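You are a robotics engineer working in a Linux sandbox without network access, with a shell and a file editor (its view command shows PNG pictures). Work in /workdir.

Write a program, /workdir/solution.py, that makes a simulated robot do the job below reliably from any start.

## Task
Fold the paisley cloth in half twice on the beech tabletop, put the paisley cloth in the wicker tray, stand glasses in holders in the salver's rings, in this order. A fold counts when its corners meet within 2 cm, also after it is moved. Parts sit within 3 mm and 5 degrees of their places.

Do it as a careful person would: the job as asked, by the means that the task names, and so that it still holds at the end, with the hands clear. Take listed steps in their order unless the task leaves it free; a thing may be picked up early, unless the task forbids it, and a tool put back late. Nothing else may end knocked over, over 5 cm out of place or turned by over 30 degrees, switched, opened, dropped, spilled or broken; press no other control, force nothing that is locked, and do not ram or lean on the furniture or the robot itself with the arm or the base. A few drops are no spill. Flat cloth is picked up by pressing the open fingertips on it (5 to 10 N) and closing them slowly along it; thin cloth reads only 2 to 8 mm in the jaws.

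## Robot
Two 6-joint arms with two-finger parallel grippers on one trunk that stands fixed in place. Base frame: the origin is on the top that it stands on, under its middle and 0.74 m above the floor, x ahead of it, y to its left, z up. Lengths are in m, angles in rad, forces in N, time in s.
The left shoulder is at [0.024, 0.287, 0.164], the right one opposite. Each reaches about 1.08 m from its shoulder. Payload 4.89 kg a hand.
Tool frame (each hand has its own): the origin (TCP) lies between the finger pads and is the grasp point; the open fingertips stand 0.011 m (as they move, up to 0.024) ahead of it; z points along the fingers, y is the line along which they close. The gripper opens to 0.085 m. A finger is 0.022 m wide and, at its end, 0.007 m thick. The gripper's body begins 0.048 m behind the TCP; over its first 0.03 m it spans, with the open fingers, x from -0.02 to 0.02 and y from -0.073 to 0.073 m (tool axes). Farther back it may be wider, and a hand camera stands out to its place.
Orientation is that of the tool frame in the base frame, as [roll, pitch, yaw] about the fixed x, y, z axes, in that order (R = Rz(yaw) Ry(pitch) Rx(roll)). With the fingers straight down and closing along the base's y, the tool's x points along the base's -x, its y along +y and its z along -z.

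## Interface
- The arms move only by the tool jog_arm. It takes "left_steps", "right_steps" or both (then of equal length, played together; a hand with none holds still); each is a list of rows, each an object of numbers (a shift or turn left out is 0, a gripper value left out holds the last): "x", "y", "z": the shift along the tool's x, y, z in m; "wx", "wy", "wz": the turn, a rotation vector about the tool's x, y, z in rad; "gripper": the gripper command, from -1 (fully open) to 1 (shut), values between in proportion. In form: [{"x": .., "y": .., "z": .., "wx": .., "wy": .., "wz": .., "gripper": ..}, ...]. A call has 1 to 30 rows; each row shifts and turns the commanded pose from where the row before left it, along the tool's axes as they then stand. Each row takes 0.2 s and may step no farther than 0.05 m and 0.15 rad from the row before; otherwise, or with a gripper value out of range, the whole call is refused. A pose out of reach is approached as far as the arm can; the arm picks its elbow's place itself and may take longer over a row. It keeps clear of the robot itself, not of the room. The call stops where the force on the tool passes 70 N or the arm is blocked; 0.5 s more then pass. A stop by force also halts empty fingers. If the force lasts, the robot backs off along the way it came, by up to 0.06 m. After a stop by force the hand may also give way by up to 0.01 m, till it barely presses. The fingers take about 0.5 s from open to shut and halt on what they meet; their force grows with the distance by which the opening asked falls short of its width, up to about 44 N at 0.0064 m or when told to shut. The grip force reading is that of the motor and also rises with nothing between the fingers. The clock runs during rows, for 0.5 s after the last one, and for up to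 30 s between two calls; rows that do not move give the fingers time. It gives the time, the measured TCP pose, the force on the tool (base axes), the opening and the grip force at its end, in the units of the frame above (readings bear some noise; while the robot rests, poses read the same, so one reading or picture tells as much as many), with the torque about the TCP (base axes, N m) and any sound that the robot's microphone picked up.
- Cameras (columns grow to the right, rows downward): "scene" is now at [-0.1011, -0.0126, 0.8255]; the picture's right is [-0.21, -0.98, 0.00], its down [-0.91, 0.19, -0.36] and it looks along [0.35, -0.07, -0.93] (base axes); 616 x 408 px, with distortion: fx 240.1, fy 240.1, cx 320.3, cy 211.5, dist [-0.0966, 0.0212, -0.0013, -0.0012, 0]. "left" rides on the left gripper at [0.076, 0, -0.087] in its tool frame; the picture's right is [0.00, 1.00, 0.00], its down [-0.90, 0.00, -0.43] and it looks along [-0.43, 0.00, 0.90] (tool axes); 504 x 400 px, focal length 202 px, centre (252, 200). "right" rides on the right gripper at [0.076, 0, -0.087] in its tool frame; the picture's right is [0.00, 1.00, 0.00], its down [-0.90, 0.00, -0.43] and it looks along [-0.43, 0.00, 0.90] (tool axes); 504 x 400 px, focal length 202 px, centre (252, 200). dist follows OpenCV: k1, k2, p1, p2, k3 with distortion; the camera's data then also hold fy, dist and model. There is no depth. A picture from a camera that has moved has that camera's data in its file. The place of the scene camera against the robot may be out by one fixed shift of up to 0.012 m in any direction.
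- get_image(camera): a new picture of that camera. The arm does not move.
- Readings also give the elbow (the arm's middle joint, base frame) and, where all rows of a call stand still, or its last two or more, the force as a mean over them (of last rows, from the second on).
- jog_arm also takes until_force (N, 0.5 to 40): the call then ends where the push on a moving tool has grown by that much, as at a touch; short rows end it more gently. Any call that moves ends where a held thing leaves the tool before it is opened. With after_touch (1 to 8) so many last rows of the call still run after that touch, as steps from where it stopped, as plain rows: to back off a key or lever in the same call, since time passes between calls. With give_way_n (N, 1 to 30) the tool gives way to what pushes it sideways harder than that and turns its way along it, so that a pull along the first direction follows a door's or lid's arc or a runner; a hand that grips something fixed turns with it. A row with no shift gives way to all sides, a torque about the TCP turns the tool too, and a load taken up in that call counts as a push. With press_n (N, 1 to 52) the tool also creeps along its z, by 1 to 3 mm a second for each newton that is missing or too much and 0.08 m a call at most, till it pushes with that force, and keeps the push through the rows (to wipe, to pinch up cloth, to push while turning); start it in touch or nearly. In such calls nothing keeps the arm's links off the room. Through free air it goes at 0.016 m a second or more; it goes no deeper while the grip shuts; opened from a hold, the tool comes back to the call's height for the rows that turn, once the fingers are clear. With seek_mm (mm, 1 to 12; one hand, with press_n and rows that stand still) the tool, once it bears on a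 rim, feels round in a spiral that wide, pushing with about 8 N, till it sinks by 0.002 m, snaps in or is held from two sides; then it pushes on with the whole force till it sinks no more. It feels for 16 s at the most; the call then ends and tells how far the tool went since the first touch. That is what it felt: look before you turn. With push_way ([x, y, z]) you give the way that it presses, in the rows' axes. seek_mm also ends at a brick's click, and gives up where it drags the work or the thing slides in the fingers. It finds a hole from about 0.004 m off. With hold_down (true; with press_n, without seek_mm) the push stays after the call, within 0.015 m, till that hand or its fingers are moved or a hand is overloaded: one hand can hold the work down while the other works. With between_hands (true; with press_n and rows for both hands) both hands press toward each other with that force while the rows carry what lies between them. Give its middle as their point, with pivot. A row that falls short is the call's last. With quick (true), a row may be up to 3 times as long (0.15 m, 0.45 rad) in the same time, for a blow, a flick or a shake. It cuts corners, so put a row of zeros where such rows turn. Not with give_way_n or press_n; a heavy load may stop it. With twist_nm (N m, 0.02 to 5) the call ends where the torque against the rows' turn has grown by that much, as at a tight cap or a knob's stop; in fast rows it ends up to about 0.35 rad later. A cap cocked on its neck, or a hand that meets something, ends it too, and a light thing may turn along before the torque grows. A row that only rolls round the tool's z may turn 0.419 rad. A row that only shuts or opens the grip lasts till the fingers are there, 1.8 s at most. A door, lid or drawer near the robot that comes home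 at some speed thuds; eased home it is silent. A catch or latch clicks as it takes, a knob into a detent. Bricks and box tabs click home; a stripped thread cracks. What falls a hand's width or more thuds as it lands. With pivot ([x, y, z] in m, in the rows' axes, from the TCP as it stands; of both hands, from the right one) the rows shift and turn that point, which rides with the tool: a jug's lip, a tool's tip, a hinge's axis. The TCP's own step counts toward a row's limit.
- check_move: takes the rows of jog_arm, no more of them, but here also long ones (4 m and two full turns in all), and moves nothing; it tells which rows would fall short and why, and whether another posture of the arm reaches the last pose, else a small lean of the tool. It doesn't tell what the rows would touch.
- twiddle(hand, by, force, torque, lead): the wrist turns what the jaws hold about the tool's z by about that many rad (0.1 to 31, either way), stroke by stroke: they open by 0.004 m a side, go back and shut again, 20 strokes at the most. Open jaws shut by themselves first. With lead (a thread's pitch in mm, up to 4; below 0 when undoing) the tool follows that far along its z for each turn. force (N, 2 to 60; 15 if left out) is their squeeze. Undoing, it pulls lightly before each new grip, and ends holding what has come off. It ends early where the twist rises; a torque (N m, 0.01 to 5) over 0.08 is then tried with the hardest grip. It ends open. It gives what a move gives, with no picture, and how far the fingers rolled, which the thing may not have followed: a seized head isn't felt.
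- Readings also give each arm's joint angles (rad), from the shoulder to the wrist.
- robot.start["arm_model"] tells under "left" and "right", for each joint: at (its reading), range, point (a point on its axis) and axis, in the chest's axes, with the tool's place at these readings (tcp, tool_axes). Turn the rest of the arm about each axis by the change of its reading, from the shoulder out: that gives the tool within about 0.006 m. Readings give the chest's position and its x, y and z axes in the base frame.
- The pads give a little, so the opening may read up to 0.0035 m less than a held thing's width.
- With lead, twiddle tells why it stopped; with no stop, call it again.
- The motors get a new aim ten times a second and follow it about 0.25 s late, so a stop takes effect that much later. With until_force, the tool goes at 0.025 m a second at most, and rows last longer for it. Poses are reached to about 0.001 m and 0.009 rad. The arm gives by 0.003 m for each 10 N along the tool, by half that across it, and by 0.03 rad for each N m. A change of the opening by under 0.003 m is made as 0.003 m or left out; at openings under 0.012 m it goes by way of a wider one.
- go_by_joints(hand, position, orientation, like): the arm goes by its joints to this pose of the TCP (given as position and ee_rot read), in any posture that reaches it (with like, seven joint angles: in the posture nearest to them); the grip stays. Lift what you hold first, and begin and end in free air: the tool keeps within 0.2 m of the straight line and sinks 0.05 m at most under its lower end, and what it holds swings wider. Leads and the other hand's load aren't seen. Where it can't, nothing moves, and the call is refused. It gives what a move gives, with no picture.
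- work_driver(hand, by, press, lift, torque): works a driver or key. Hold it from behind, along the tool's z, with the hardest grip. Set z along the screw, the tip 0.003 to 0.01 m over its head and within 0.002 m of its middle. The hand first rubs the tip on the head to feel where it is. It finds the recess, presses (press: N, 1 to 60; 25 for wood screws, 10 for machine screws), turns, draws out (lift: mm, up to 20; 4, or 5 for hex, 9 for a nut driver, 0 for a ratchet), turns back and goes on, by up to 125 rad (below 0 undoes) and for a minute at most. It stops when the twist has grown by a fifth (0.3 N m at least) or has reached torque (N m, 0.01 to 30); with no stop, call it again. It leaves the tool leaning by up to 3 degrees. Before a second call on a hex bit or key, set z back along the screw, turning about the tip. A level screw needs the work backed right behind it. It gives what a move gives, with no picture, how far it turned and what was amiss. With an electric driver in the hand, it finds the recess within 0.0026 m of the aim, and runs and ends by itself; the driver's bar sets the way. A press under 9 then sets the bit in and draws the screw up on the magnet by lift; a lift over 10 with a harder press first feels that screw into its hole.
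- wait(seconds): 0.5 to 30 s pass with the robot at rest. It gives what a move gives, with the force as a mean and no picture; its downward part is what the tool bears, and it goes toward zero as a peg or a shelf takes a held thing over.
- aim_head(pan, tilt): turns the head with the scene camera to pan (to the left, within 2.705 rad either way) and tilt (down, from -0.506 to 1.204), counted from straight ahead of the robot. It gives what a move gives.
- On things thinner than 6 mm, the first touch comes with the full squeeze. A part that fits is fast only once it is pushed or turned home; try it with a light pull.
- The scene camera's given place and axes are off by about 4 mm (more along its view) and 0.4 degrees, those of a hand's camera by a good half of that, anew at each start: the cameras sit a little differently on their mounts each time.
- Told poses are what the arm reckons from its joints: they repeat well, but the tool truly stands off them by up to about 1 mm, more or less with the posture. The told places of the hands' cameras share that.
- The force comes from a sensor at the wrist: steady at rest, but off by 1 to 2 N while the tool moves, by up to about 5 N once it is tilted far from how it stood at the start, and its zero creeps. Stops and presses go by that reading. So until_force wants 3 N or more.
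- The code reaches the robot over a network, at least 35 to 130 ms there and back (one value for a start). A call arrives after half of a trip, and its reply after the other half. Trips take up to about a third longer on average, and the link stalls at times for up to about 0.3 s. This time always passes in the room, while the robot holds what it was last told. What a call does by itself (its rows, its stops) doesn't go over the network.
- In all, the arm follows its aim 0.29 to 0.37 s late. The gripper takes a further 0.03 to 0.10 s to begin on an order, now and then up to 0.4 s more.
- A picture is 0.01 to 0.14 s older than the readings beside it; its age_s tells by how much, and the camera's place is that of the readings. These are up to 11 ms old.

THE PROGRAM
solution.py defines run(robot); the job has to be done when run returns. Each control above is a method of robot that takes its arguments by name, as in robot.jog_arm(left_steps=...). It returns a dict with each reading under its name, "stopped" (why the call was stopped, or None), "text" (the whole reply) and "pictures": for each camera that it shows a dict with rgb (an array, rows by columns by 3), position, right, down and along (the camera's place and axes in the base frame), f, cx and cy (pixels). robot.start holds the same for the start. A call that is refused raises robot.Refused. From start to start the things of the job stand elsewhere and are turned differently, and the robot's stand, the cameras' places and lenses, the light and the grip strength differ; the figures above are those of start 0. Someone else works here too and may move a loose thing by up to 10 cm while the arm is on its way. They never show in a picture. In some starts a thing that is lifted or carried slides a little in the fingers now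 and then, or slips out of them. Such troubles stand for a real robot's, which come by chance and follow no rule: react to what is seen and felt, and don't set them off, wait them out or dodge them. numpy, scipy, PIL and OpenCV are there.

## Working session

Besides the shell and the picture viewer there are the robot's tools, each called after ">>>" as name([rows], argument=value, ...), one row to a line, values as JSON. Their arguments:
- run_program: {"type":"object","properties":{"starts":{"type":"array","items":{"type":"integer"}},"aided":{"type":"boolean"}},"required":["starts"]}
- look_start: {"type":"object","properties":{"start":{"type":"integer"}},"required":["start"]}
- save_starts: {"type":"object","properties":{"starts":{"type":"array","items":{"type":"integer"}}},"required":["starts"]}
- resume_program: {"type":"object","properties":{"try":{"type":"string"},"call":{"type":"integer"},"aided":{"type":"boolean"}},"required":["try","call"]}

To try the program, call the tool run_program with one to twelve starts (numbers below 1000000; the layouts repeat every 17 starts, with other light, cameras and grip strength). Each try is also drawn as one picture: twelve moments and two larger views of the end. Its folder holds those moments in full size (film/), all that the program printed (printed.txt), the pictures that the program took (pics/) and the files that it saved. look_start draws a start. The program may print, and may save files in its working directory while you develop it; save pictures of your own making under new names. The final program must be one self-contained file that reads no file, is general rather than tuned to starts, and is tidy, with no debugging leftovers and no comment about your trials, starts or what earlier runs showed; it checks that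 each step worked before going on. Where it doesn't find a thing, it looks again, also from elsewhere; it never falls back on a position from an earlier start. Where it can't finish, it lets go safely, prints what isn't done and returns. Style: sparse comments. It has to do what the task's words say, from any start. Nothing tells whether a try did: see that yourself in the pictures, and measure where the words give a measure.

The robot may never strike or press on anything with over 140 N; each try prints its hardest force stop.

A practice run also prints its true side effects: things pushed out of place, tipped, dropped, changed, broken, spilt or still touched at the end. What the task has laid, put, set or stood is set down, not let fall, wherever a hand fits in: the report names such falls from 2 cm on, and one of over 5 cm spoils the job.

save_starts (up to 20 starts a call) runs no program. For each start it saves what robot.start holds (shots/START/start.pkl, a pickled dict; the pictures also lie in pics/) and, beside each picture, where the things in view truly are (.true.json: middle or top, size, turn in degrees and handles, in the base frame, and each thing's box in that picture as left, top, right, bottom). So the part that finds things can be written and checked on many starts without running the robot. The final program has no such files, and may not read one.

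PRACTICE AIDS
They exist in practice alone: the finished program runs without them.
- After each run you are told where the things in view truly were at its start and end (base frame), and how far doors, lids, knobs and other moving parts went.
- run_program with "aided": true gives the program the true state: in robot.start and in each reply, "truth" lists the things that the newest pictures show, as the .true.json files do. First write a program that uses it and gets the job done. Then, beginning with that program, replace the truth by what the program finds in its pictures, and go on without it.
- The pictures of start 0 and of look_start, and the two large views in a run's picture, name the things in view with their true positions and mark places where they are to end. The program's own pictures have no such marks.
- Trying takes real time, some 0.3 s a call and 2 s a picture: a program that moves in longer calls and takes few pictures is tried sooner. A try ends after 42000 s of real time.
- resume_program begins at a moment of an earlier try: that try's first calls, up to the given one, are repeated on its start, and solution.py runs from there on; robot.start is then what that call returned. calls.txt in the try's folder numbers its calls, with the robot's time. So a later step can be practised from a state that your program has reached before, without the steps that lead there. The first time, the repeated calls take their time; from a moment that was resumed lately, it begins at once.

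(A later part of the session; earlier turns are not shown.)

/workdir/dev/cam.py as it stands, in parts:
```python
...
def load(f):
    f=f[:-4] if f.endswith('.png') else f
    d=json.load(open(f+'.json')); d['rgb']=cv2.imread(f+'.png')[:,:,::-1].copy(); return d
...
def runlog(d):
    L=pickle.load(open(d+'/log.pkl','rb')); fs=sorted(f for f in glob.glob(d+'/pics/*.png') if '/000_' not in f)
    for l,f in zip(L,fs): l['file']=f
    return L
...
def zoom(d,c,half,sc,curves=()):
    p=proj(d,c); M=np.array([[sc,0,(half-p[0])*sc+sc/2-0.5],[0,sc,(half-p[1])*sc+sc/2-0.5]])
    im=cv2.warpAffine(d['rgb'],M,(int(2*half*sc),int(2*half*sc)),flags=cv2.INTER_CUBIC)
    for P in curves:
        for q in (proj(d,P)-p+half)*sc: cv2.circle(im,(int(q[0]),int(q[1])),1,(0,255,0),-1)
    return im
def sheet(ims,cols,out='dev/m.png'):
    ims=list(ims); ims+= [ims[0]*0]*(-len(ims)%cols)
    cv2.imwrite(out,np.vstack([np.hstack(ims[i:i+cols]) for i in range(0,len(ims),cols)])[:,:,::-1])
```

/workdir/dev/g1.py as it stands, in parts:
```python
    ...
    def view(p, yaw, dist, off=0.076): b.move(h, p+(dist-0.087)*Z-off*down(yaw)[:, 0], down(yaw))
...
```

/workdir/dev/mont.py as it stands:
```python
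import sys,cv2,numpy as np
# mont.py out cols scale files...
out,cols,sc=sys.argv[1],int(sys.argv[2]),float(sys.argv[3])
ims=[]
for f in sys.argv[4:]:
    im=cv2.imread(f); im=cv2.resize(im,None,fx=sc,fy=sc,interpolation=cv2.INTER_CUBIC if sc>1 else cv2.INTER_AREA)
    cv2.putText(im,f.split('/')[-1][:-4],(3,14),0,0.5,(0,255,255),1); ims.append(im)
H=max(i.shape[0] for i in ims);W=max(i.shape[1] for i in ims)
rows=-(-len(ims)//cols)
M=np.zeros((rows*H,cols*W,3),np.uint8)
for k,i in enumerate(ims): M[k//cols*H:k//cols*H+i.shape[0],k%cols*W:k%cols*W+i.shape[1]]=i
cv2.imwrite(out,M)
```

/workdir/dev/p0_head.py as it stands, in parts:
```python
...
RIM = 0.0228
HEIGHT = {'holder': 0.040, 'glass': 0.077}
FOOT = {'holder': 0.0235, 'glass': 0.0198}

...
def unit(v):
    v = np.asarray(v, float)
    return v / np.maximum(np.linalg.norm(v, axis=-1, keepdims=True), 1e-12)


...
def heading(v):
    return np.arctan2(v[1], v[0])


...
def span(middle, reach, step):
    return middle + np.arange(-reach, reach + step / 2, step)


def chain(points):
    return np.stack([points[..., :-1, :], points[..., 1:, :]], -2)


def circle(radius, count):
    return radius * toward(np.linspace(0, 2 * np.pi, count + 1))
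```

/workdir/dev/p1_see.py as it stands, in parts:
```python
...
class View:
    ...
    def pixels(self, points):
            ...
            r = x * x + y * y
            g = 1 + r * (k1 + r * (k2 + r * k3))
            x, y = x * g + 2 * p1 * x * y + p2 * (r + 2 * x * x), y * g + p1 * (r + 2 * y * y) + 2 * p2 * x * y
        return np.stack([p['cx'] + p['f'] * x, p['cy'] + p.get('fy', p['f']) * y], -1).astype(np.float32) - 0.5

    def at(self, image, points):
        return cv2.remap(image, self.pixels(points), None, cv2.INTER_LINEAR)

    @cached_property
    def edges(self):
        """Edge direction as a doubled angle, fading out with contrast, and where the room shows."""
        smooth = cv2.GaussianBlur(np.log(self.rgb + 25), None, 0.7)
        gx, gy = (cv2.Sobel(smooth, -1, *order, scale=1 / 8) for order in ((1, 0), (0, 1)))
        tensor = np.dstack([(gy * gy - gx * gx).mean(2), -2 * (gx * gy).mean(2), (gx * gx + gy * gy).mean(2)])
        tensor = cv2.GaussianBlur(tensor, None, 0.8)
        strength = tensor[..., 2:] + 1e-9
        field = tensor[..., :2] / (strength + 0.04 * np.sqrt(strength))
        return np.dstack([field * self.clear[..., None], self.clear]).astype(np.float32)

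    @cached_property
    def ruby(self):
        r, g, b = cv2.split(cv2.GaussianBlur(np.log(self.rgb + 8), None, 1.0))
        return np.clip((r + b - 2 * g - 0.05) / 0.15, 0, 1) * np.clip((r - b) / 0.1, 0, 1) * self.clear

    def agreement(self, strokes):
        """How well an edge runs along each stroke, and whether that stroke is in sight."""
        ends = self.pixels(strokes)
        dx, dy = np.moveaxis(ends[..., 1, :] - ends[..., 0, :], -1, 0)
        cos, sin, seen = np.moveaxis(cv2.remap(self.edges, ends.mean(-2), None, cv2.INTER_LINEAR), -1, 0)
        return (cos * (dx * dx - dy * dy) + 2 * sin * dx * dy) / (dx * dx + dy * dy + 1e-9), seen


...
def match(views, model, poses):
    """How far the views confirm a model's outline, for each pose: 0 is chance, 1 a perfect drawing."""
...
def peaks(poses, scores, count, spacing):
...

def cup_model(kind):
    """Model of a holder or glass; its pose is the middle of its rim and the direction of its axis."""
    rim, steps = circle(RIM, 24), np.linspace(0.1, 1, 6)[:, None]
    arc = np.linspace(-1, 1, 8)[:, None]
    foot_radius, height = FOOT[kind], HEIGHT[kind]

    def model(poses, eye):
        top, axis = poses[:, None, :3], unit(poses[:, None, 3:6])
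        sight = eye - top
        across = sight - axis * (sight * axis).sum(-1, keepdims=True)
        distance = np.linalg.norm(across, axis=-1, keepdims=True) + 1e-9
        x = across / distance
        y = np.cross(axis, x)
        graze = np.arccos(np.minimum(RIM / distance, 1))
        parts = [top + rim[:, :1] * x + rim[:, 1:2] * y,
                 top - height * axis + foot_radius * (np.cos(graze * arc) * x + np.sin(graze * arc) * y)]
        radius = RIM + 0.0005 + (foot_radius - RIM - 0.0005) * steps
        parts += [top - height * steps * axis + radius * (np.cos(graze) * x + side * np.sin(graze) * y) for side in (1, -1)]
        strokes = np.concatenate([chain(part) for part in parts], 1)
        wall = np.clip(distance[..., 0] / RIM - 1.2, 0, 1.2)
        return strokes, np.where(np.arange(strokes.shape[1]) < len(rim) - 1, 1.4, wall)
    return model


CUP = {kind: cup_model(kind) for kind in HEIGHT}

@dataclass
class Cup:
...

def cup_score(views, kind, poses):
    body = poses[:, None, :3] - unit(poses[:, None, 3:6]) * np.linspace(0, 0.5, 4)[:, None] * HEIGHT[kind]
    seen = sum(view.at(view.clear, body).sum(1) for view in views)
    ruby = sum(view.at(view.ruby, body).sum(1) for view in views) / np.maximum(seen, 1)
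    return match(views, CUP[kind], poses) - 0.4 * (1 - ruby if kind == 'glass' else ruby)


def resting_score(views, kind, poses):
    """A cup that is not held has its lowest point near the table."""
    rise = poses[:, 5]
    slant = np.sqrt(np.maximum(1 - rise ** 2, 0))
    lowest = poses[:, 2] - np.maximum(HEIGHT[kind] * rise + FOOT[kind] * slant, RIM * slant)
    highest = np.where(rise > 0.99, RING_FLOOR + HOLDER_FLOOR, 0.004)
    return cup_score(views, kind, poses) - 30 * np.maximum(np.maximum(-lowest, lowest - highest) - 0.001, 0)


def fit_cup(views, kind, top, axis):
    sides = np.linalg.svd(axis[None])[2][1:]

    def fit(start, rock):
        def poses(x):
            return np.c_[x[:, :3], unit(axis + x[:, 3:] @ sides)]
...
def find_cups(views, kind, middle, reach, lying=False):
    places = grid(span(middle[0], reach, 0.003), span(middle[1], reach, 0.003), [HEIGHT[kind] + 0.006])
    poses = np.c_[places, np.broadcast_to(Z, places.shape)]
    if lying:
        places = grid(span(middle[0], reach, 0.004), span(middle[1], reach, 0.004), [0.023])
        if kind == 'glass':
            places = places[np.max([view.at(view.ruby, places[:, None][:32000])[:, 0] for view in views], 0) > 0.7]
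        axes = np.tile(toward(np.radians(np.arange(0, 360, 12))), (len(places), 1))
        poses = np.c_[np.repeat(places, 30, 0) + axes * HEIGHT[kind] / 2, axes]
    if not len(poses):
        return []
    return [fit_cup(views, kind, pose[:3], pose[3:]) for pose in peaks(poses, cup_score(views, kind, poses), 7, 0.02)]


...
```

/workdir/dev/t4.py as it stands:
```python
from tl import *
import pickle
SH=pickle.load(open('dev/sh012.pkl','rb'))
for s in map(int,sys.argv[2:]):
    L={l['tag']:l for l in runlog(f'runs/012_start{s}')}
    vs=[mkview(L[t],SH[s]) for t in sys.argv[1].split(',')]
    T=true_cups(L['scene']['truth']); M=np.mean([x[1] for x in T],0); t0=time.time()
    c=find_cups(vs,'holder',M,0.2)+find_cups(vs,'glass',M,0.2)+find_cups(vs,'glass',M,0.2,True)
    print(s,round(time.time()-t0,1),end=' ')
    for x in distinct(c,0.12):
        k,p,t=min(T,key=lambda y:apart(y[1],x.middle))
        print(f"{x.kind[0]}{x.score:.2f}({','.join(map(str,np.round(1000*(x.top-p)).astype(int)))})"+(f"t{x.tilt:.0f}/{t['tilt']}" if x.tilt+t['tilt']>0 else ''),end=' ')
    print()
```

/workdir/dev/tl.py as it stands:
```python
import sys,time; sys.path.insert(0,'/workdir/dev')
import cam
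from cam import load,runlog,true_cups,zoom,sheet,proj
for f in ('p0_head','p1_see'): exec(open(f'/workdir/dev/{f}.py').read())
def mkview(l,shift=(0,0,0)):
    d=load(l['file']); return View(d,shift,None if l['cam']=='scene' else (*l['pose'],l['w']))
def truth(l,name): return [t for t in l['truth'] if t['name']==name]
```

```bash
cd /workdir && python3 - <<'E'
s=open('dev/p1_see.py').read()
s=s.replace('''    def agreement(self''','''    @cached_property
    def sheen(self):
        """Channels in which silver and gold stand out."""
        r, g, b = cv2.split(cv2.GaussianBlur(np.log(self.rgb + 20), None, 0.6))
        return {'holder': b, 'glass': 1.5 * (g - b)}

    def line(self, channel, strokes, width):
        """How much a thin line along each stroke stands out against both of its sides."""
        ends = self.pixels(strokes)
        middle, run = ends.mean(-2), unit(ends[..., 1, :] - ends[..., 0, :])
        reach = np.maximum(1.8, width * self.picture['f'] / np.linalg.norm(strokes[:, :1, 0] - self.origin, axis=-1))
        side = np.float32(run[..., ::-1] * [1, -1] * reach[..., None])
        here, one, other, seen = (cv2.remap(image, spot, None, cv2.INTER_LINEAR) for image, spot in (
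            (channel, middle), (channel, middle + side), (channel, middle - side), (self.clear, middle)))
        rises = np.stack([here - one, here - other])
        return seen * (rises / (abs(rises) + 0.12)).mean(0), seen

    def agreement(self''')
s=s.replace('''    return match(views, CUP[kind], poses) - 0.4 * (1 - ruby if kind == 'glass' else ruby)''','''    rim, shown = np.sum([view.line(view.sheen[kind], CUP[kind](poses, view.origin)[0][:, :24], 0.0025) for view in views], 0).mean(-1)
    return WE * match(views, CUP[kind], poses) + rim / np.maximum(shown, 0.75) - 0.4 * (1 - ruby if kind == 'glass' else ruby)''')
s=s.replace("def cup_score(","WE = 0.3\n\n\ndef cup_score(")
s=s.replace("rim, steps = circle(RIM, 24)","rim, steps = circle(RIM + 0.0002, 24)")
s=s.replace("peaks(poses, cup_score(views, kind, poses), 7","peaks(poses, np.concatenate([cup_score(views, kind, part) for part in np.array_split(poses, len(poses) // 4000 + 1)]), 7")
open('dev/p1_see.py','w').write(s)
E
for v in over0,over1 over0,over1,cal2; do (python3 dev/t4.py $v 0 1 2 4 8 > /tmp/a.txt &  python3 dev/t4.py $v 10 11 12 13 > /tmp/b.txt; wait); cat /tmp/a.txt /tmp/b.txt; done
```

```text
0 11.9 g0.91(-1,-1,-3) h0.89(0,-2,-2)t5/0 h0.86(1,-2,-1) g0.84(0,-1,0) h0.84(2,2,0)t21/18 g0.82(0,-2,2) h0.29(113,-118,-7)t10/0 h0.28(113,-114,-5)t16/0 h0.26(58,-128,-8)t0/18 g0.23(-54,15,-62)t87/0 h0.21(-167,123,-34) 
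1 10.8 h0.84(-1,0,-2) h0.81(-1,0,-3)t6/0 g0.75(-1,1,-1) h0.74(0,1,-1) g0.73(0,1,-1) g0.71(0,2,-4) h0.26(115,-102,-2)t23/0 h0.25(102,-102,2) h0.22(122,-101,-7) h0.21(-122,172,-47) g0.13(-18,4,-54)t81/0 
2 11.4 g0.81(-2,0,-2) g0.78(-1,1,0) h0.77(-1,1,-3) h0.77(-1,1,-1)t7/0 g0.74(-1,1,-1) h0.72(0,2,3) h0.38(84,-121,-6)t44/0 h0.33(-153,150,-47) h0.22(103,-115,-11) g0.20(-16,3,-40)t69/0 h0.19(93,-111,-6) g0.14(12,118,-59)t92/0 
4 12.6 h0.96(2,1,-2)t4/0 g0.92(1,0,0) g0.90(1,0,1) h0.89(2,0,-4)t7/0 g0.89(1,0,1) h0.79(2,0,-2) h0.34(100,-110,0)t30/0 h0.30(-70,101,-39)t26/0 h0.28(99,-115,0)t27/0 h0.27(94,-119,2) g0.24(-15,2,-48)t79/0 g0.17(1,-1,-58)t88/0 
8 8.7 h0.93(4,4,-1)t20/19 g0.92(1,-1,0) g0.90(1,-1,-1) h0.86(1,0,-3) h0.86(1,0,-2) g0.46(27,26,-34)t86/86 h0.28(-123,175,-38)t4/0 h0.28(114,-69,1)t29/0 h0.26(-124,22,-16)t14/86 h0.21(122,-88,3) g0.16(-46,15,-58)t91/0 
10 10.9 h0.93(-1,1,-5) h0.88(-1,2,-2) h0.84(3,4,-4)t18/16 g0.83(-1,3,-2) g0.81(-2,2,-3) g0.34(31,27,-37)t88/87 g0.34(10,-13,-32)t85/87 h0.32(121,-121,-2)t30/0 g0.31(13,39,-36)t86/87 h0.26(113,-103,-2)t15/0 h0.23(41,-108,0)t0/16 g0.23(-43,24,-57)t86/0 h0.19(-2,55,-15)t0/87 
11 10.5 h0.94(0,4,0)t18/15 h0.92(-2,0,-4) h0.90(-1,0,0) g0.85(-2,-1,-1) g0.85(-2,-1,-1) g0.48(18,-10,-34)t103/86 g0.36(5,-1,18)t36/86 h0.30(111,-94,-5)t23/0 h0.28(52,-119,1)t17/15 h0.28(109,-100,-3)t20/0 h0.21(-80,104,-47) g0.19(-42,20,-63)t98/0 
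12 10.6 h0.87(1,-1,-4)t6/0 h0.87(1,0,-3) g0.81(1,0,-1) g0.79(1,-1,-1) h0.75(1,-1,-3) g0.47(28,26,-33)t85/86 h0.28(112,-71,-5)t25/0 h0.24(111,-77,0) h0.22(120,-88,-1) h0.22(-53,-1,-20)t0/86 g0.14(2,-5,-64)t95/0 
13 13.3 h0.85(1,-1,0)t6/0 g0.85(1,-1,-2) h0.81(1,-1,-2) g0.76(1,0,1) g0.76(2,0,1)t2/0 h0.75(2,0,2) h0.30(84,-136,-2)t26/0 h0.25(-53,110,-36)t32/0 h0.22(132,-88,2) h0.19(-122,89,-47) g0.17(-16,3,-57)t87/0 
0 16.4 g0.91(-1,-1,-3) h0.88(0,-2,-4)t5/0 h0.86(1,-2,-1) h0.84(4,2,-3)t18/18 g0.84(0,-1,1) g0.82(0,-2,2) h0.31(-87,56,-44)t7/0 h0.24(-142,99,-40)t32/0 g0.23(-54,15,-62)t87/0 h0.21(59,-128,-9)t0/18 
1 15.0 h0.77(-1,0,-2)t5/0 g0.75(-1,1,-1) h0.74(0,1,-1) h0.73(0,1,-4) g0.71(0,1,0) g0.70(0,2,-4) h0.26(-76,93,-41)t22/0 h0.26(-96,82,-37)t17/0 h0.23(-158,140,-43) h0.21(-122,172,-47) g0.13(-18,4,-54)t81/0 
2 16.1 g0.81(-2,0,-2) h0.81(-1,1,-3) g0.77(-1,1,0) g0.73(-1,1,0) h0.72(0,2,3) h0.67(-1,1,-3) h0.33(-153,150,-47) h0.33(-99,164,-40)t32/0 h0.29(-73,100,-38)t30/0 g0.20(-16,3,-40)t69/0 h0.19(103,-115,-11) g0.14(12,118,-59)t92/0 
4 13.4 g0.90(1,0,0) g0.90(1,0,1) g0.89(1,0,1) h0.80(2,1,-4)t3/0 h0.79(2,0,-2) h0.74(2,0,-3) h0.36(-150,112,-40)t27/0 h0.30(-97,52,-40)t4/0 g0.24(-46,18,-56)t85/0 h0.21(-164,159,-46) g0.17(1,0,-58)t88/0 
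8 13.2 g0.91(1,-1,1) g0.90(1,-1,-1) h0.86(0,0,-3) h0.86(4,4,-1)t19/19 h0.86(1,0,-2) g0.46(27,26,-34)t86/86 h0.28(-123,175,-38)t4/0 h0.26(-124,22,-16)t14/86 h0.23(-74,105,-38) g0.16(-46,15,-58)t91/0 
10 16.2 h0.94(0,2,-3) h0.88(-1,2,-2) h0.88(3,4,-4)t17/16 g0.82(-1,3,-2) g0.81(-2,2,-3) g0.35(31,26,-37)t88/87 g0.31(13,39,-36)t86/87 h0.24(-70,75,-46) h0.23(-57,118,-40)t12/0 g0.23(-43,24,-57)t86/0 h0.19(-2,55,-15)t0/87 h0.18(78,54,-21)t0/87 
11 14.6 h0.91(-2,0,-3) h0.90(-1,0,0) h0.90(1,4,0)t17/15 g0.85(-2,-1,-1) g0.84(-2,-1,-1) g0.48(18,-10,-34)t103/86 g0.35(5,-2,18)t36/86 h0.30(-128,176,-41)t7/0 h0.21(-80,104,-47) g0.19(-42,20,-63)t98/0 h0.17(55,-122,-4)t0/15 h0.14(30,55,-16)t0/86 
12 14.7 h0.82(1,-1,-5) g0.81(1,0,-1) g0.79(1,-1,-1) h0.75(1,-1,-3) h0.72(1,-1,-4) g0.47(28,26,-33)t85/86 h0.31(-49,71,-36)t27/0 h0.22(-53,-1,-20)t0/86 h0.18(46,36,-8)t0/86 h0.17(129,-94,-8) g0.14(2,-5,-64)t95/0 
13 13.8 g0.84(1,-1,-1) h0.82(1,-1,-2) g0.75(1,0,1) h0.75(2,0,2) g0.74(2,0,2) h0.73(1,-1,-2) h0.30(-70,88,-39)t10/0 h0.21(95,-144,-7) h0.19(-122,89,-47) g0.17(-16,3,-57)t87/0 
```

```bash
cd /workdir && cat > dev/t5.py <<'E'
from tl import *
import pickle
SH=pickle.load(open('dev/sh012.pkl','rb'));ims=[]
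for s in (8,10,11,12):
    R=runlog(f'runs/012_start{s}'); odd=[l for l in R if l['tag'].startswith('odd')][-3:]
    vs=[mkview(l,SH[s]) for l in odd]
    t=[t for t in truth(R[0],'ruby glass') if t['tilt']>45][0]; M=np.array(t['centre'])
    c=sorted(find_cups(vs,'glass',M,0.05,True),key=lambda c:-c.score); x=c[0]
    print(s,[(round(y.score,2),round(np.degrees(heading(y.axis))),round(y.tilt)) for y in c[:4]],np.round(1000*(x.middle-M),1),t['yaw'],t['tilt'])
    for v in vs: ims.append(zoom(v.picture,M,64,3,[CUP['glass'](np.r_[x.top,x.axis][None],v.origin)[0][0,:,0]]))
    v=vs[1]; ims.append(zoom(dict(v.picture,rgb=np.uint8(255*np.dstack([v.ruby]*3))),M,64,3))
    ims.append(zoom(dict(v.picture,rgb=np.uint8(np.clip(128+128*np.dstack([v.sheen['glass']]*3),0,255))),M,64,3))
sheet(ims,5)
E
python3 dev/t5.py
```

```text
8 [(0.55, 43, 86), (0.31, 137, 83), (0.28, -51, 85), (0.27, 22, 90)] [ 0.6 -0.4  2.2] -45.0 86
10 [(0.54, 38, 87), (0.51, 37, 88), (0.22, 129, 84), (0.21, 131, 86)] [-1.   1.3  0.8] 138.0 87
11 [(0.54, 38, 85), (0.54, 38, 85), (0.25, 129, 87), (0.21, 47, 109)] [-1.7 -0.8  1. ] -58.0 86
12 [(0.44, 43, 86), (0.27, 135, 85), (0.24, -51, 82), (0.22, 54, 89)] [ 0.4 -0.4  1.5] -54.0 86
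```

View /workdir/dev/m.png

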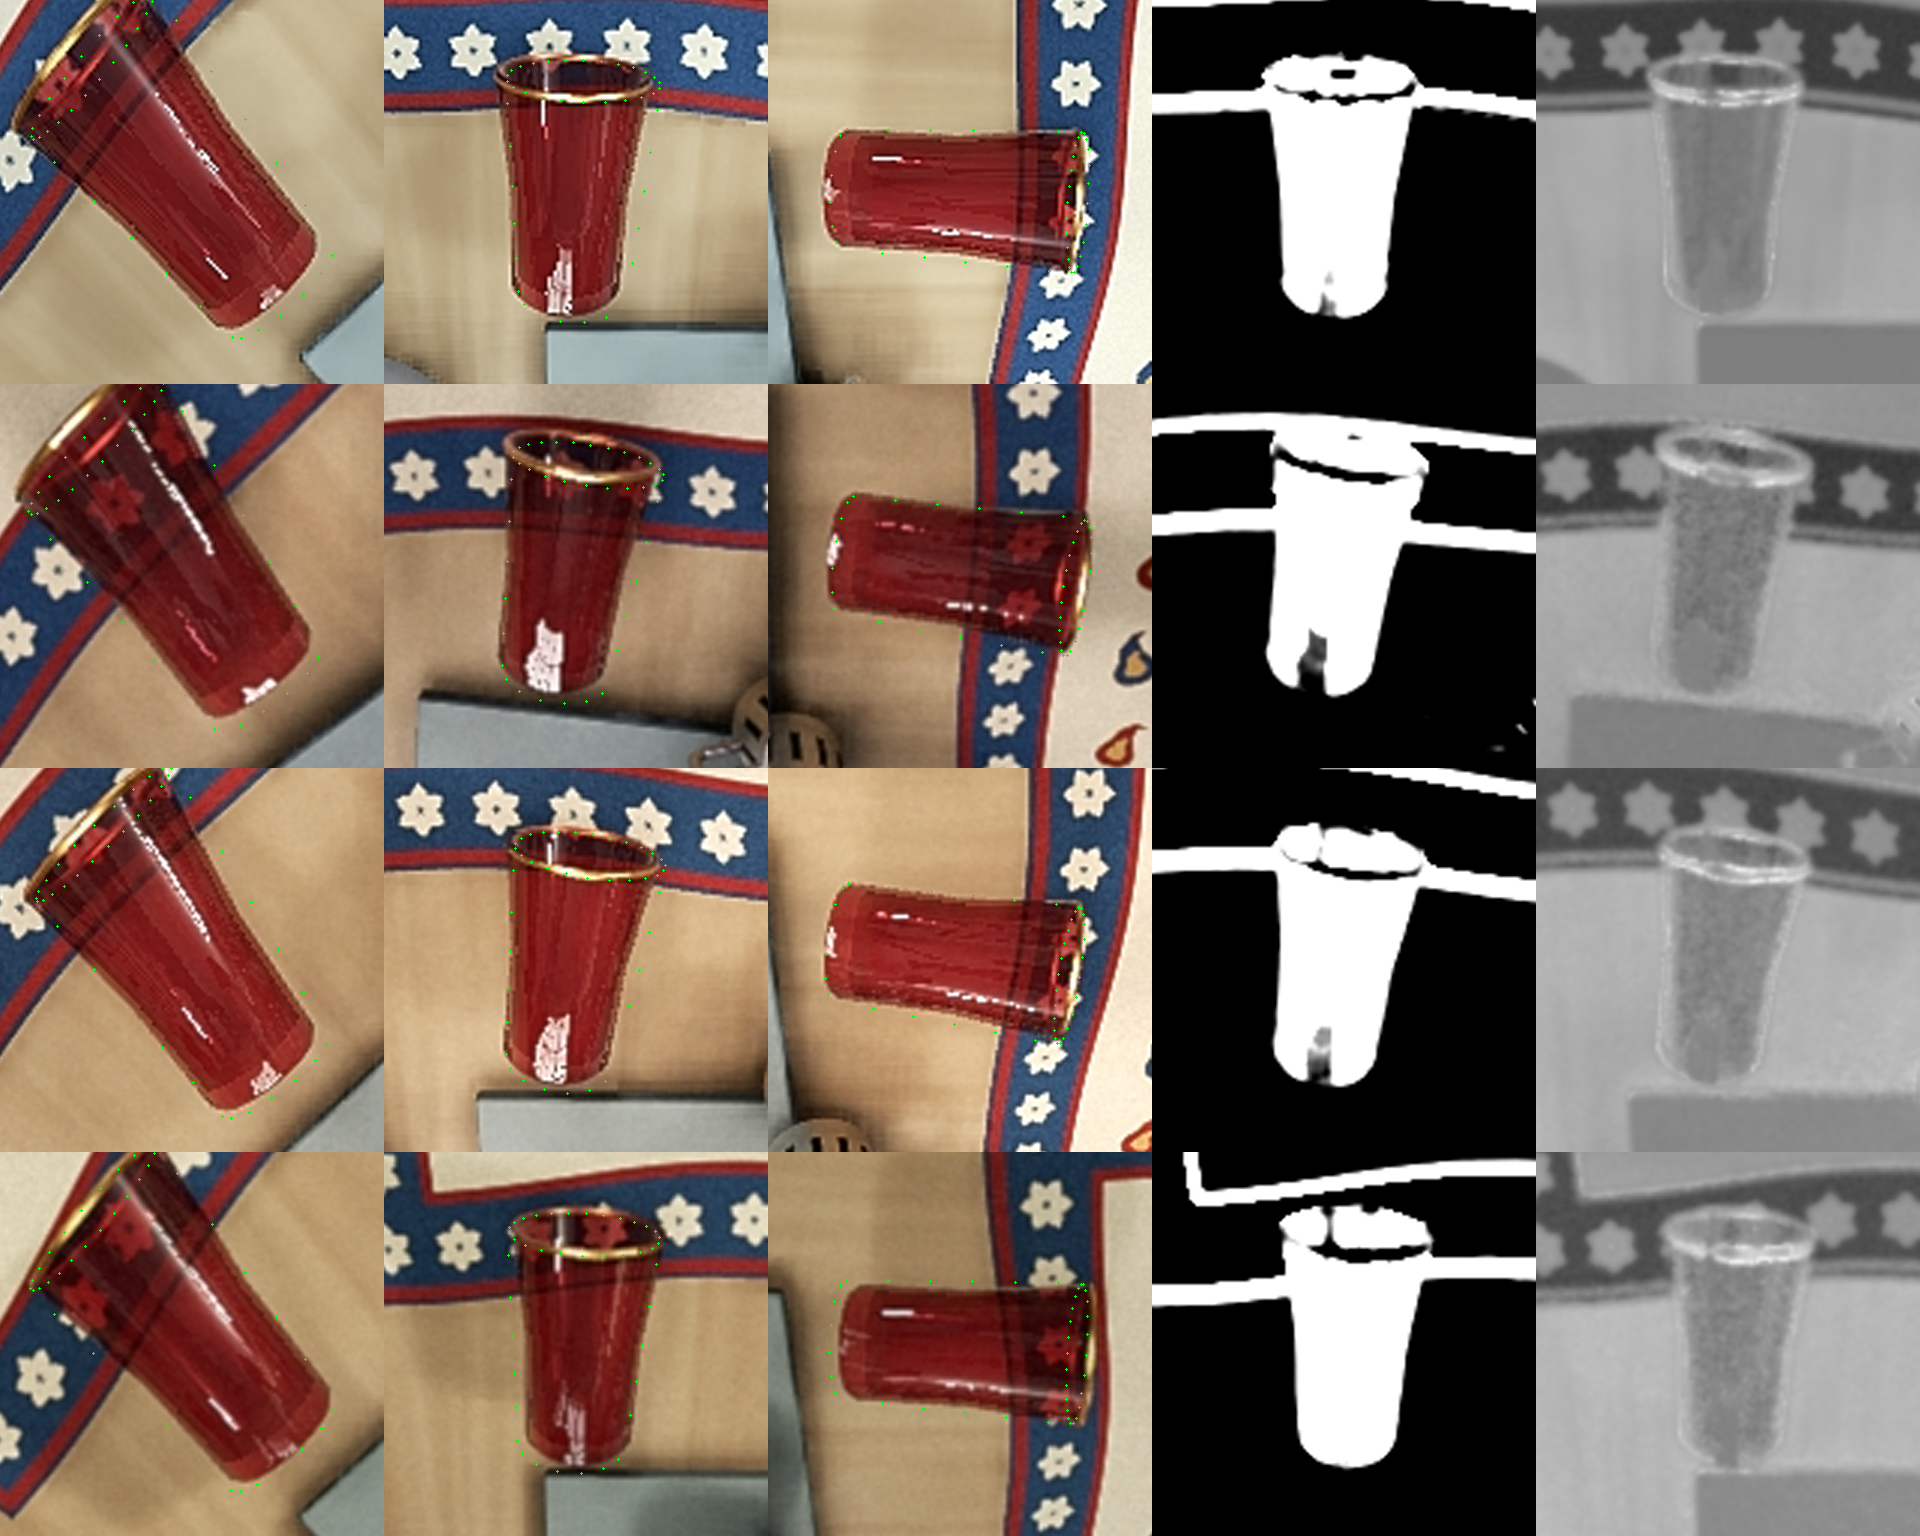

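```bash
cd /workdir
python3 - <<'E'
s=open('dev/p1_see.py').read()
a=s.index("    def line(self");b=s.index("    def agreement")
s=s[:a]+'''    @cached_property
    def blue(self):
        r, g, b = cv2.split(cv2.GaussianBlur(np.log(self.rgb + 8), None, 0.5))
        return np.clip((b - r - 0.15) / 0.3, 0, 1) * np.clip((b - g - 0.1) / 0.15, 0, 1) * self.clear

    def across(self, image, strokes):
        """An image's values on each stroke and just to either side of it."""
        ends = self.pixels(strokes)
        middle, run = ends.mean(-2), unit(ends[..., 1, :] - ends[..., 0, :])
        reach = np.maximum(1.8, 0.0025 * self.picture['f'] / np.linalg.norm(strokes[:, :1, 0] - self.origin, axis=-1))
        side = np.float32(run[..., ::-1] * [1, -1] * reach[..., None])
        return [cv2.remap(image, middle + k * side, None, cv2.INTER_LINEAR) for k in (0, 1, -1)]

'''+s[b:]
a=s.index("def cup_model");b=s.index("@dataclass")
s=s[:a]+'''def cup_outline(kind, poses, eye):
    """Rim and silhouette of a cup posed by the middle of its rim and its axis, and how much wall shows."""
    top, axis = poses[:, None, :3], unit(poses[:, None, 3:6])
    sight = eye - top
    sight = sight - axis * (sight * axis).sum(-1, keepdims=True)
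    distance = np.linalg.norm(sight, axis=-1, keepdims=True) + 1e-9
    x = sight / distance
    y = np.cross(axis, x)
    graze = np.arccos(np.minimum(RIM / distance, 1))

    def around(depth, radius, angle):
        return chain(top - depth * axis + radius * (np.cos(angle) * x + np.sin(angle) * y))
    depth, radius = np.linspace(0.004, HEIGHT[kind], 6)[:, None], np.array(PROFILE[kind])[:, None]
    wall = [around(depth, radius, graze), around(depth[-1], radius[-1], graze * np.linspace(1, -1, 7)[:, None]),
            around(depth[::-1], radius[::-1], -graze)]
    rim = around(0, RIM, np.linspace(0, 2 * np.pi, 25)[:, None])
    return rim, np.concatenate(wall, 1), np.clip(distance[:, 0, 0] / RIM - 1.2, 0, 1)


'''+s[b:]
a=s.index("WE = 0.3");b=s.index("def resting_score")
s=s[:a]+'''def cup_score(views, kind, poses):
    """Evidence for a cup: a thin shining rim, the edges of its wall, and ruby inside only if it is a glass."""
    total = sight = 0
    body = poses[:, None, :3] - unit(poses[:, None, 3:6]) * np.linspace(0.1, 0.5, 4)[:, None] * HEIGHT[kind]
    for view in views:
        rim, wall, sideways = cup_outline(kind, poses, view.origin)
        agree, shown = view.agreement(rim)
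        here, one, other = view.across(view.sheen[kind], rim)
        rise = np.stack([here - one, here - other])
        score = (0.2 * agree + shown * (rise / (abs(rise) + 0.12)).mean(0)).mean(1)
        score += 0.25 * sideways * (view.agreement(wall)[0].mean(1) - 0.15)
        ruby = view.at(view.ruby, body).mean(1)
        if kind == 'glass':
            _, one, other = view.across(view.ruby, wall)
            score += 0.4 * sideways * (abs((one - other).mean(1)) - 0.2)
            ruby = view.at(view.clear, body).mean(1) - ruby
        total, sight = total + score - 0.4 * ruby, sight + shown.mean(1)
    return total / np.maximum(sight, 0.75)


'''+s[b:]
s=s.replace("FOOT[kind]","PROFILE[kind][-1]")
open('dev/p1_see.py','w').write(s)
s=open('dev/p0_head.py').read()
s=s.replace("FOOT = {'holder': 0.0235, 'glass': 0.0198}","PROFILE = {'holder': [0.0235] * 6, 'glass': [0.0225, 0.0211, 0.0197, 0.0189, 0.0188, 0.0188]}")
open('dev/p0_head.py','w').write(s)
s=open('dev/t5.py').read()
s=s.replace("[CUP['glass'](np.r_[x.top,x.axis][None],v.origin)[0][0,:,0]]","[q[0,:,0] for q in cup_outline('glass',np.r_[x.top,x.axis][None],v.origin)[:2]]")
open('dev/t5.py','w').write(s)
E
python3 dev/t5.py; for v in over0,over1; do (python3 dev/t4.py $v 0 1 2 4 8 > /tmp/a.txt &  python3 dev/t4.py $v 10 11 12 13 > /tmp/b.txt; wait); cat /tmp/a.txt /tmp/b.txt | sed 's/ [gh]0\.[12].*//'; done
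cat > dev/t6.py <<'E'
from tl import *
ims=[]
def plan(v,img,c,half,res):
    g=np.dstack(np.meshgrid(span(c[0],half,res),span(c[1],half,res)[::-1],indexing='xy')); return v.at(img,np.dstack([g,0*g[...,0]]))
for s,tag in ((0,'scene'),(4,'scene'),(11,'scene'),(12,'scene'),(10,'over0'),(1,'over1')):
    L={l['tag']:l for l in runlog(f'runs/012_start{s}')}; v=mkview(L[tag]); c=(0.38,0.03)
    a=plan(v,v.rgb,c,.48,.002); b=plan(v,v.blue,c,.48,.002)
    ims+=[np.uint8(a),np.uint8(255*np.dstack([b]*3))]
sheet(ims,4)
E
python3 dev/t6.py
```

```text
8 [(0.96, 43, 86), (0.96, 43, 86), (0.96, 43, 86), (0.36, -139, 100)] [ 0.5 -0.4  2.7] -45.0 86
10 [(0.89, 38, 87), (0.89, 38, 87), (0.89, 38, 87), (0.37, -139, 98)] [-0.9  1.3  1.1] 138.0 87
11 [(0.88, 39, 85), (0.42, 39, 103), (0.35, -142, 101), (0.34, 19, 89)] [-2.  -0.6  1.1] -58.0 86
12 [(0.84, 44, 79), (0.82, 43, 86), (0.37, -129, 99), (0.36, -129, 99)] [1.7 1.1 2.8] -54.0 86
0 10.2 g1.14(0,-2,3)t0/0 g1.13(0,-1,-1) g1.09(1,-1,2) h0.93(0,-2,-1)t6/0 h0.86(1,-1,0) h0.83(3,2,-1)t18/18 h0.35(113,-118,-6)t9/0 h0.34(113,-113,-2)t15/0 h0.31(58,-128,-7)t0/18
1 11.8 h0.94(-1,0,1)t4/0 h0.88(-1,0,-1)t5/0 g0.88(0,1,0) g0.87(0,1,-3)t1/0 g0.87(0,1,0) h0.78(0,1,0) h0.34(123,-99,-3)t25/0 h0.33(115,-102,-2)t24/0
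2 9.9 g1.02(-1,0,-1) g1.01(-1,1,1)t0/0 g0.92(-1,0,1) h0.83(-1,1,0)t6/0 h0.82(-1,1,-2) h0.78(0,1,-1)t12/0 h0.38(93,-116,-2)t23/0 h0.34(-152,150,-47) h0.33(100,-110,-6)t18/0 h0.31(95,-110,-1)t25/0
4 8.7 g1.20(1,0,2) g1.19(2,0,2) g1.15(2,0,2)t1/0 h1.01(2,1,-2)t3/0 h0.96(2,0,-3)t4/0 h0.81(2,1,0) h0.38(102,-123,-5)t14/0 h0.36(104,-118,-4)t22/0 h0.33(-77,108,-45)t5/0 h0.31(105,-125,-1)
8 10.7 g1.05(1,-1,0) g1.03(2,-1,2) h0.95(4,4,0)t19/19 h0.91(1,0,-1) h0.89(2,0,0) g0.80(27,25,-32)t85/86 h0.33(122,-89,-4)t18/0 h0.32(113,-68,1)t29/0
10 9.4 g1.08(-1,2,-1) h1.06(0,1,-3)t5/0 g1.04(-1,3,-1)t0/0 h0.90(-1,3,0) h0.84(3,4,-4)t17/16 g0.64(28,23,-29)t80/87 h0.37(118,-120,-4)t27/0 h0.33(114,-103,-3)t17/0 h0.30(40,-108,1)t0/16
11 8.0 g1.07(-1,-1,0) h1.02(-2,0,-2)t3/0 g1.01(-1,-1,0) h0.98(1,4,0)t16/15 g0.96(27,22,-33)t84/86 h0.92(-1,1,1) h0.41(102,-112,-2)t39/0 h0.36(-126,174,-39)t6/0 h0.36(51,-119,1)t18/15 h0.35(108,-99,-2)t20/0 
12 8.9 h0.96(1,0,0)t4/0 h0.94(1,-1,-3)t6/0 g0.88(1,0,0) g0.87(2,-1,0) h0.78(1,0,-2) g0.77(27,24,-29)t83/86 h0.35(111,-71,-4)t26/0 h0.32(121,-88,-1)
13 8.1 g0.97(1,-1,0) h0.91(1,-1,0)t4/0 g0.90(1,-1,2) g0.89(2,-1,3) h0.87(2,-1,-1) h0.77(3,1,3) h0.35(84,-136,-3)t26/0 h0.33(-69,87,-37)t11/0
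```

View /workdir/dev/m.png

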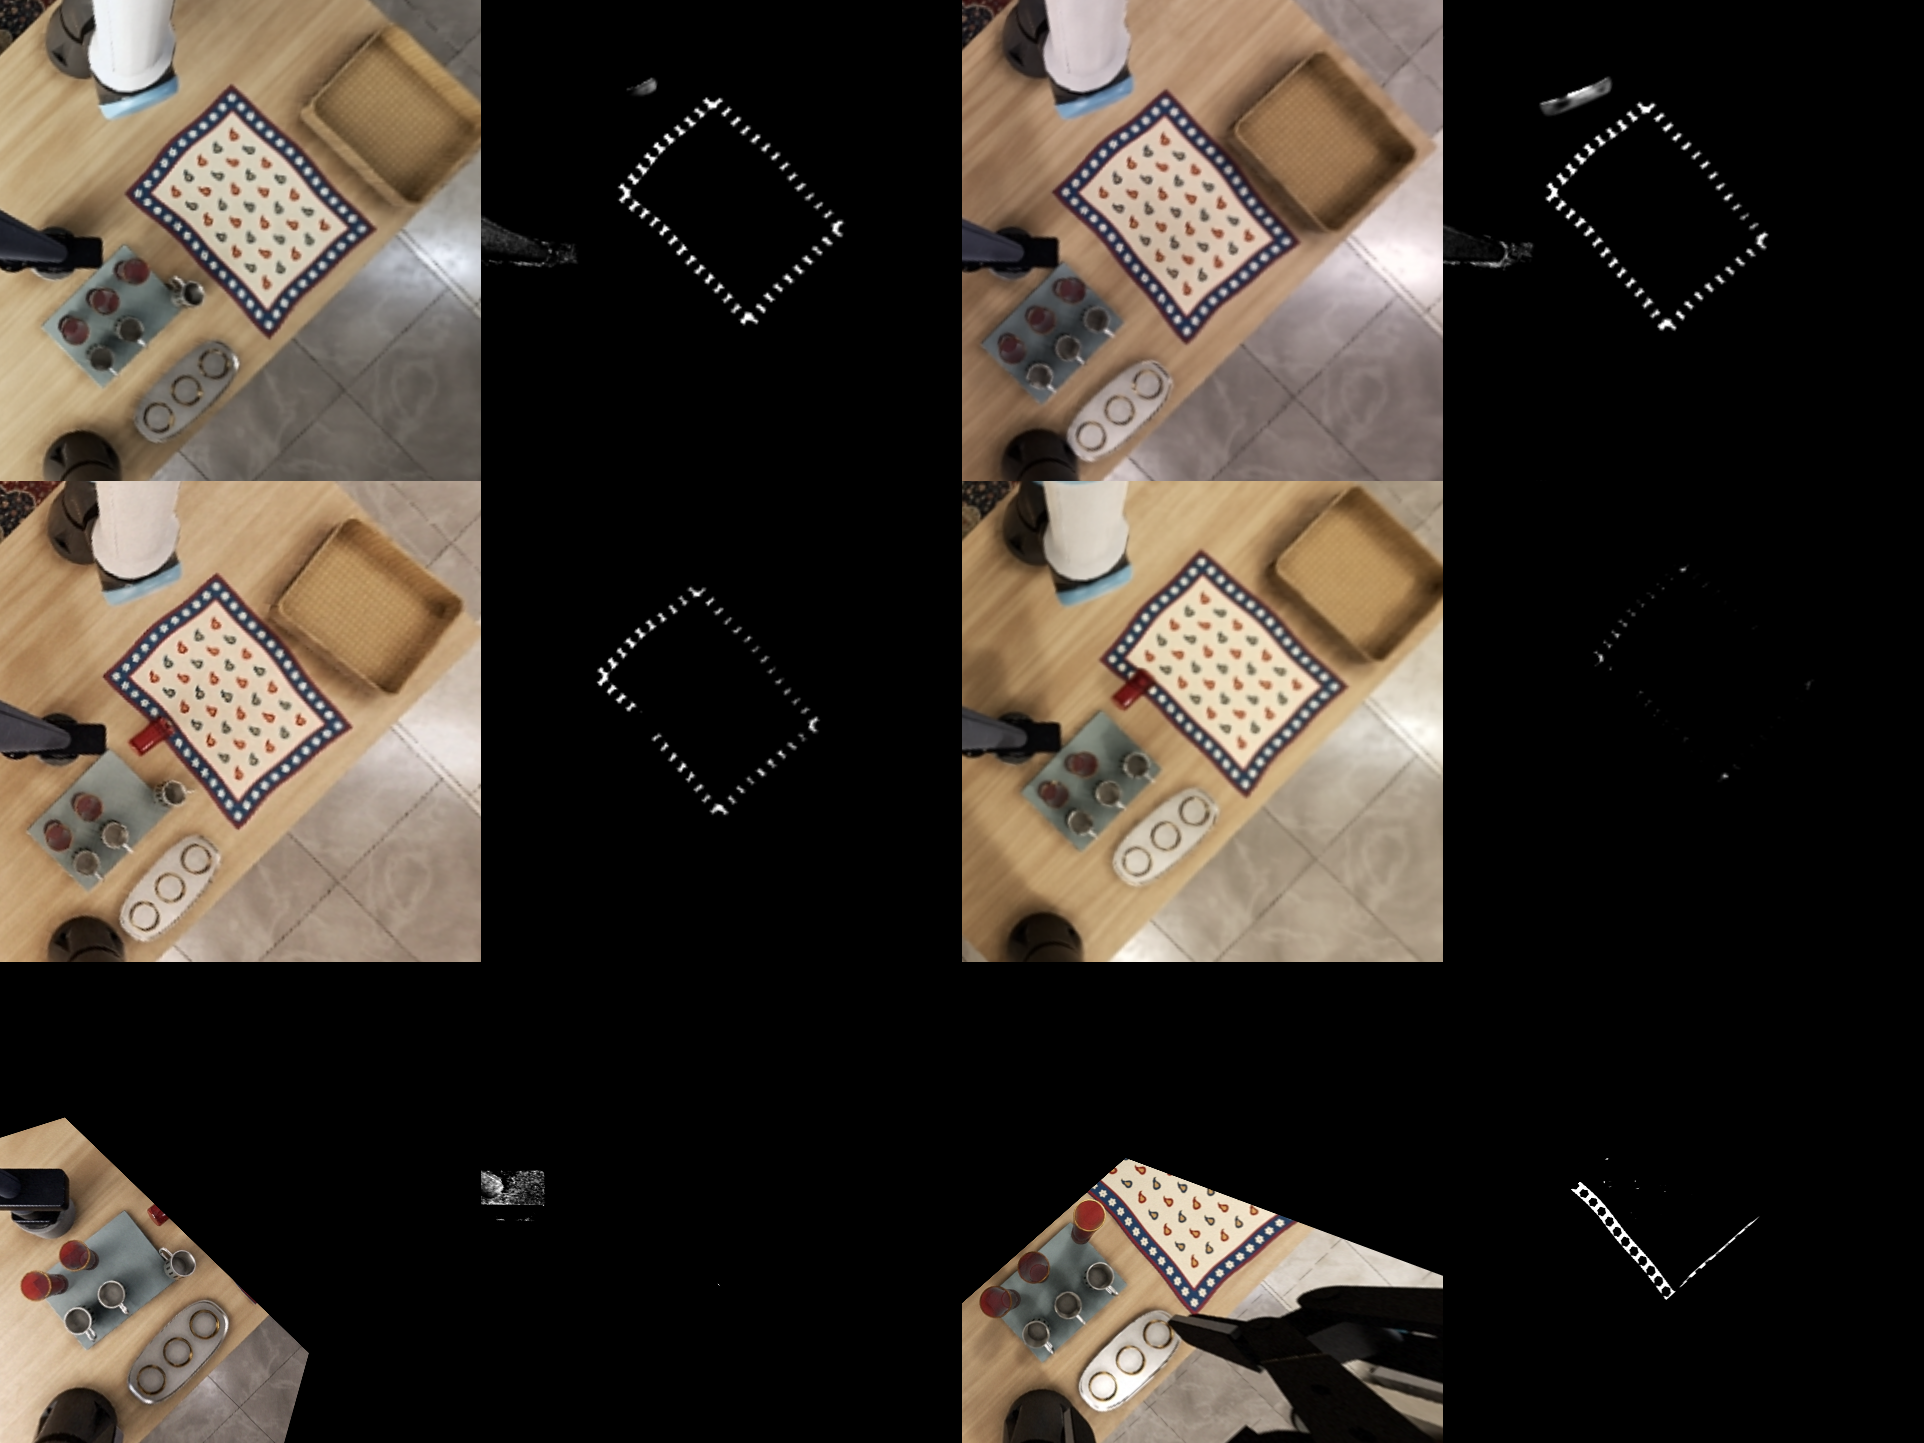

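```bash
cd /workdir && ls runs/009_start5/pics runs/010_start5/pics | tr '\n' ' '; cat runs/010_start5/printed.txt; python3 dev/mont.py dev/m.png 4 0.95 $(ls runs/010_start5/pics/*_right.png | tail -n +2) $(ls runs/009_start5/pics/*_right.png runs/009_start5/pics/*_left.png | grep -v 000_ | head -4)
```

```text
runs/009_start5/pics: 000_left.json 000_left.png 000_right.json 000_right.png 000_scene.json 000_scene.png 011_right.json 011_right.png 019_right.json 019_right.png 021_right.json 021_right.png 025_right.json 025_right.png 033_left.json 033_left.png 035_scene.json 035_scene.png 040_left.json 040_left.png  runs/010_start5/pics: 000_left.json 000_left.png 000_right.json 000_right.png 000_scene.json 000_scene.png 019_right.json 019_right.png 022_right.json 022_right.png 024_right.json 024_right.png 028_right.json 028_right.png 035_right.json 035_right.png 037_right.json 037_right.png 040_right.json 040_right.png 043_scene.json 043_scene.png 047_right.json 047_right.png pinch [0.022, 0.0227] 8.7 [0.0024, 0.0024]
w [0.0024, 0.0024] tips [396, 392]
fold1 478 -371 14|470 -370 1|428 30 1|434 21 15
slid 467 -470 6|455 -468 -2|454 -65 1|460 -75 15
clamp 0.0027 [4.5, -3.5, -1.3] [0.112, 1.084, 0.0, 1.014, 0.946, 0.714, -1.248]
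clamped 468 -470 12|455 -468 6|454 -65 1|460 -75 15
carried 464 -71 32|451 -79 37|454 -65 1|463 -74 6
fold2 464 -62 1|450 -66 5|454 -65 1|463 -74 2
slid 453 -470 -2|445 -459 4|450 -460 0|441 -471 -1
clamp 0.0051 [6.3, -3.7, -2.4] [0.08, 1.014, 0.0, 1.164, 1.005, 0.742, -1.274]
clamped 453 -475 7|444 -464 8|450 -464 0|441 -474 7
hang 668 -369 192|687 -371 194|658 -342 167|668 -354 184
laid 560 -379 40|570 -372 32|551 -370 19|562 -368 38
tray 549 -379 6|561 -373 11|547 -368 6|544 -366 7
```

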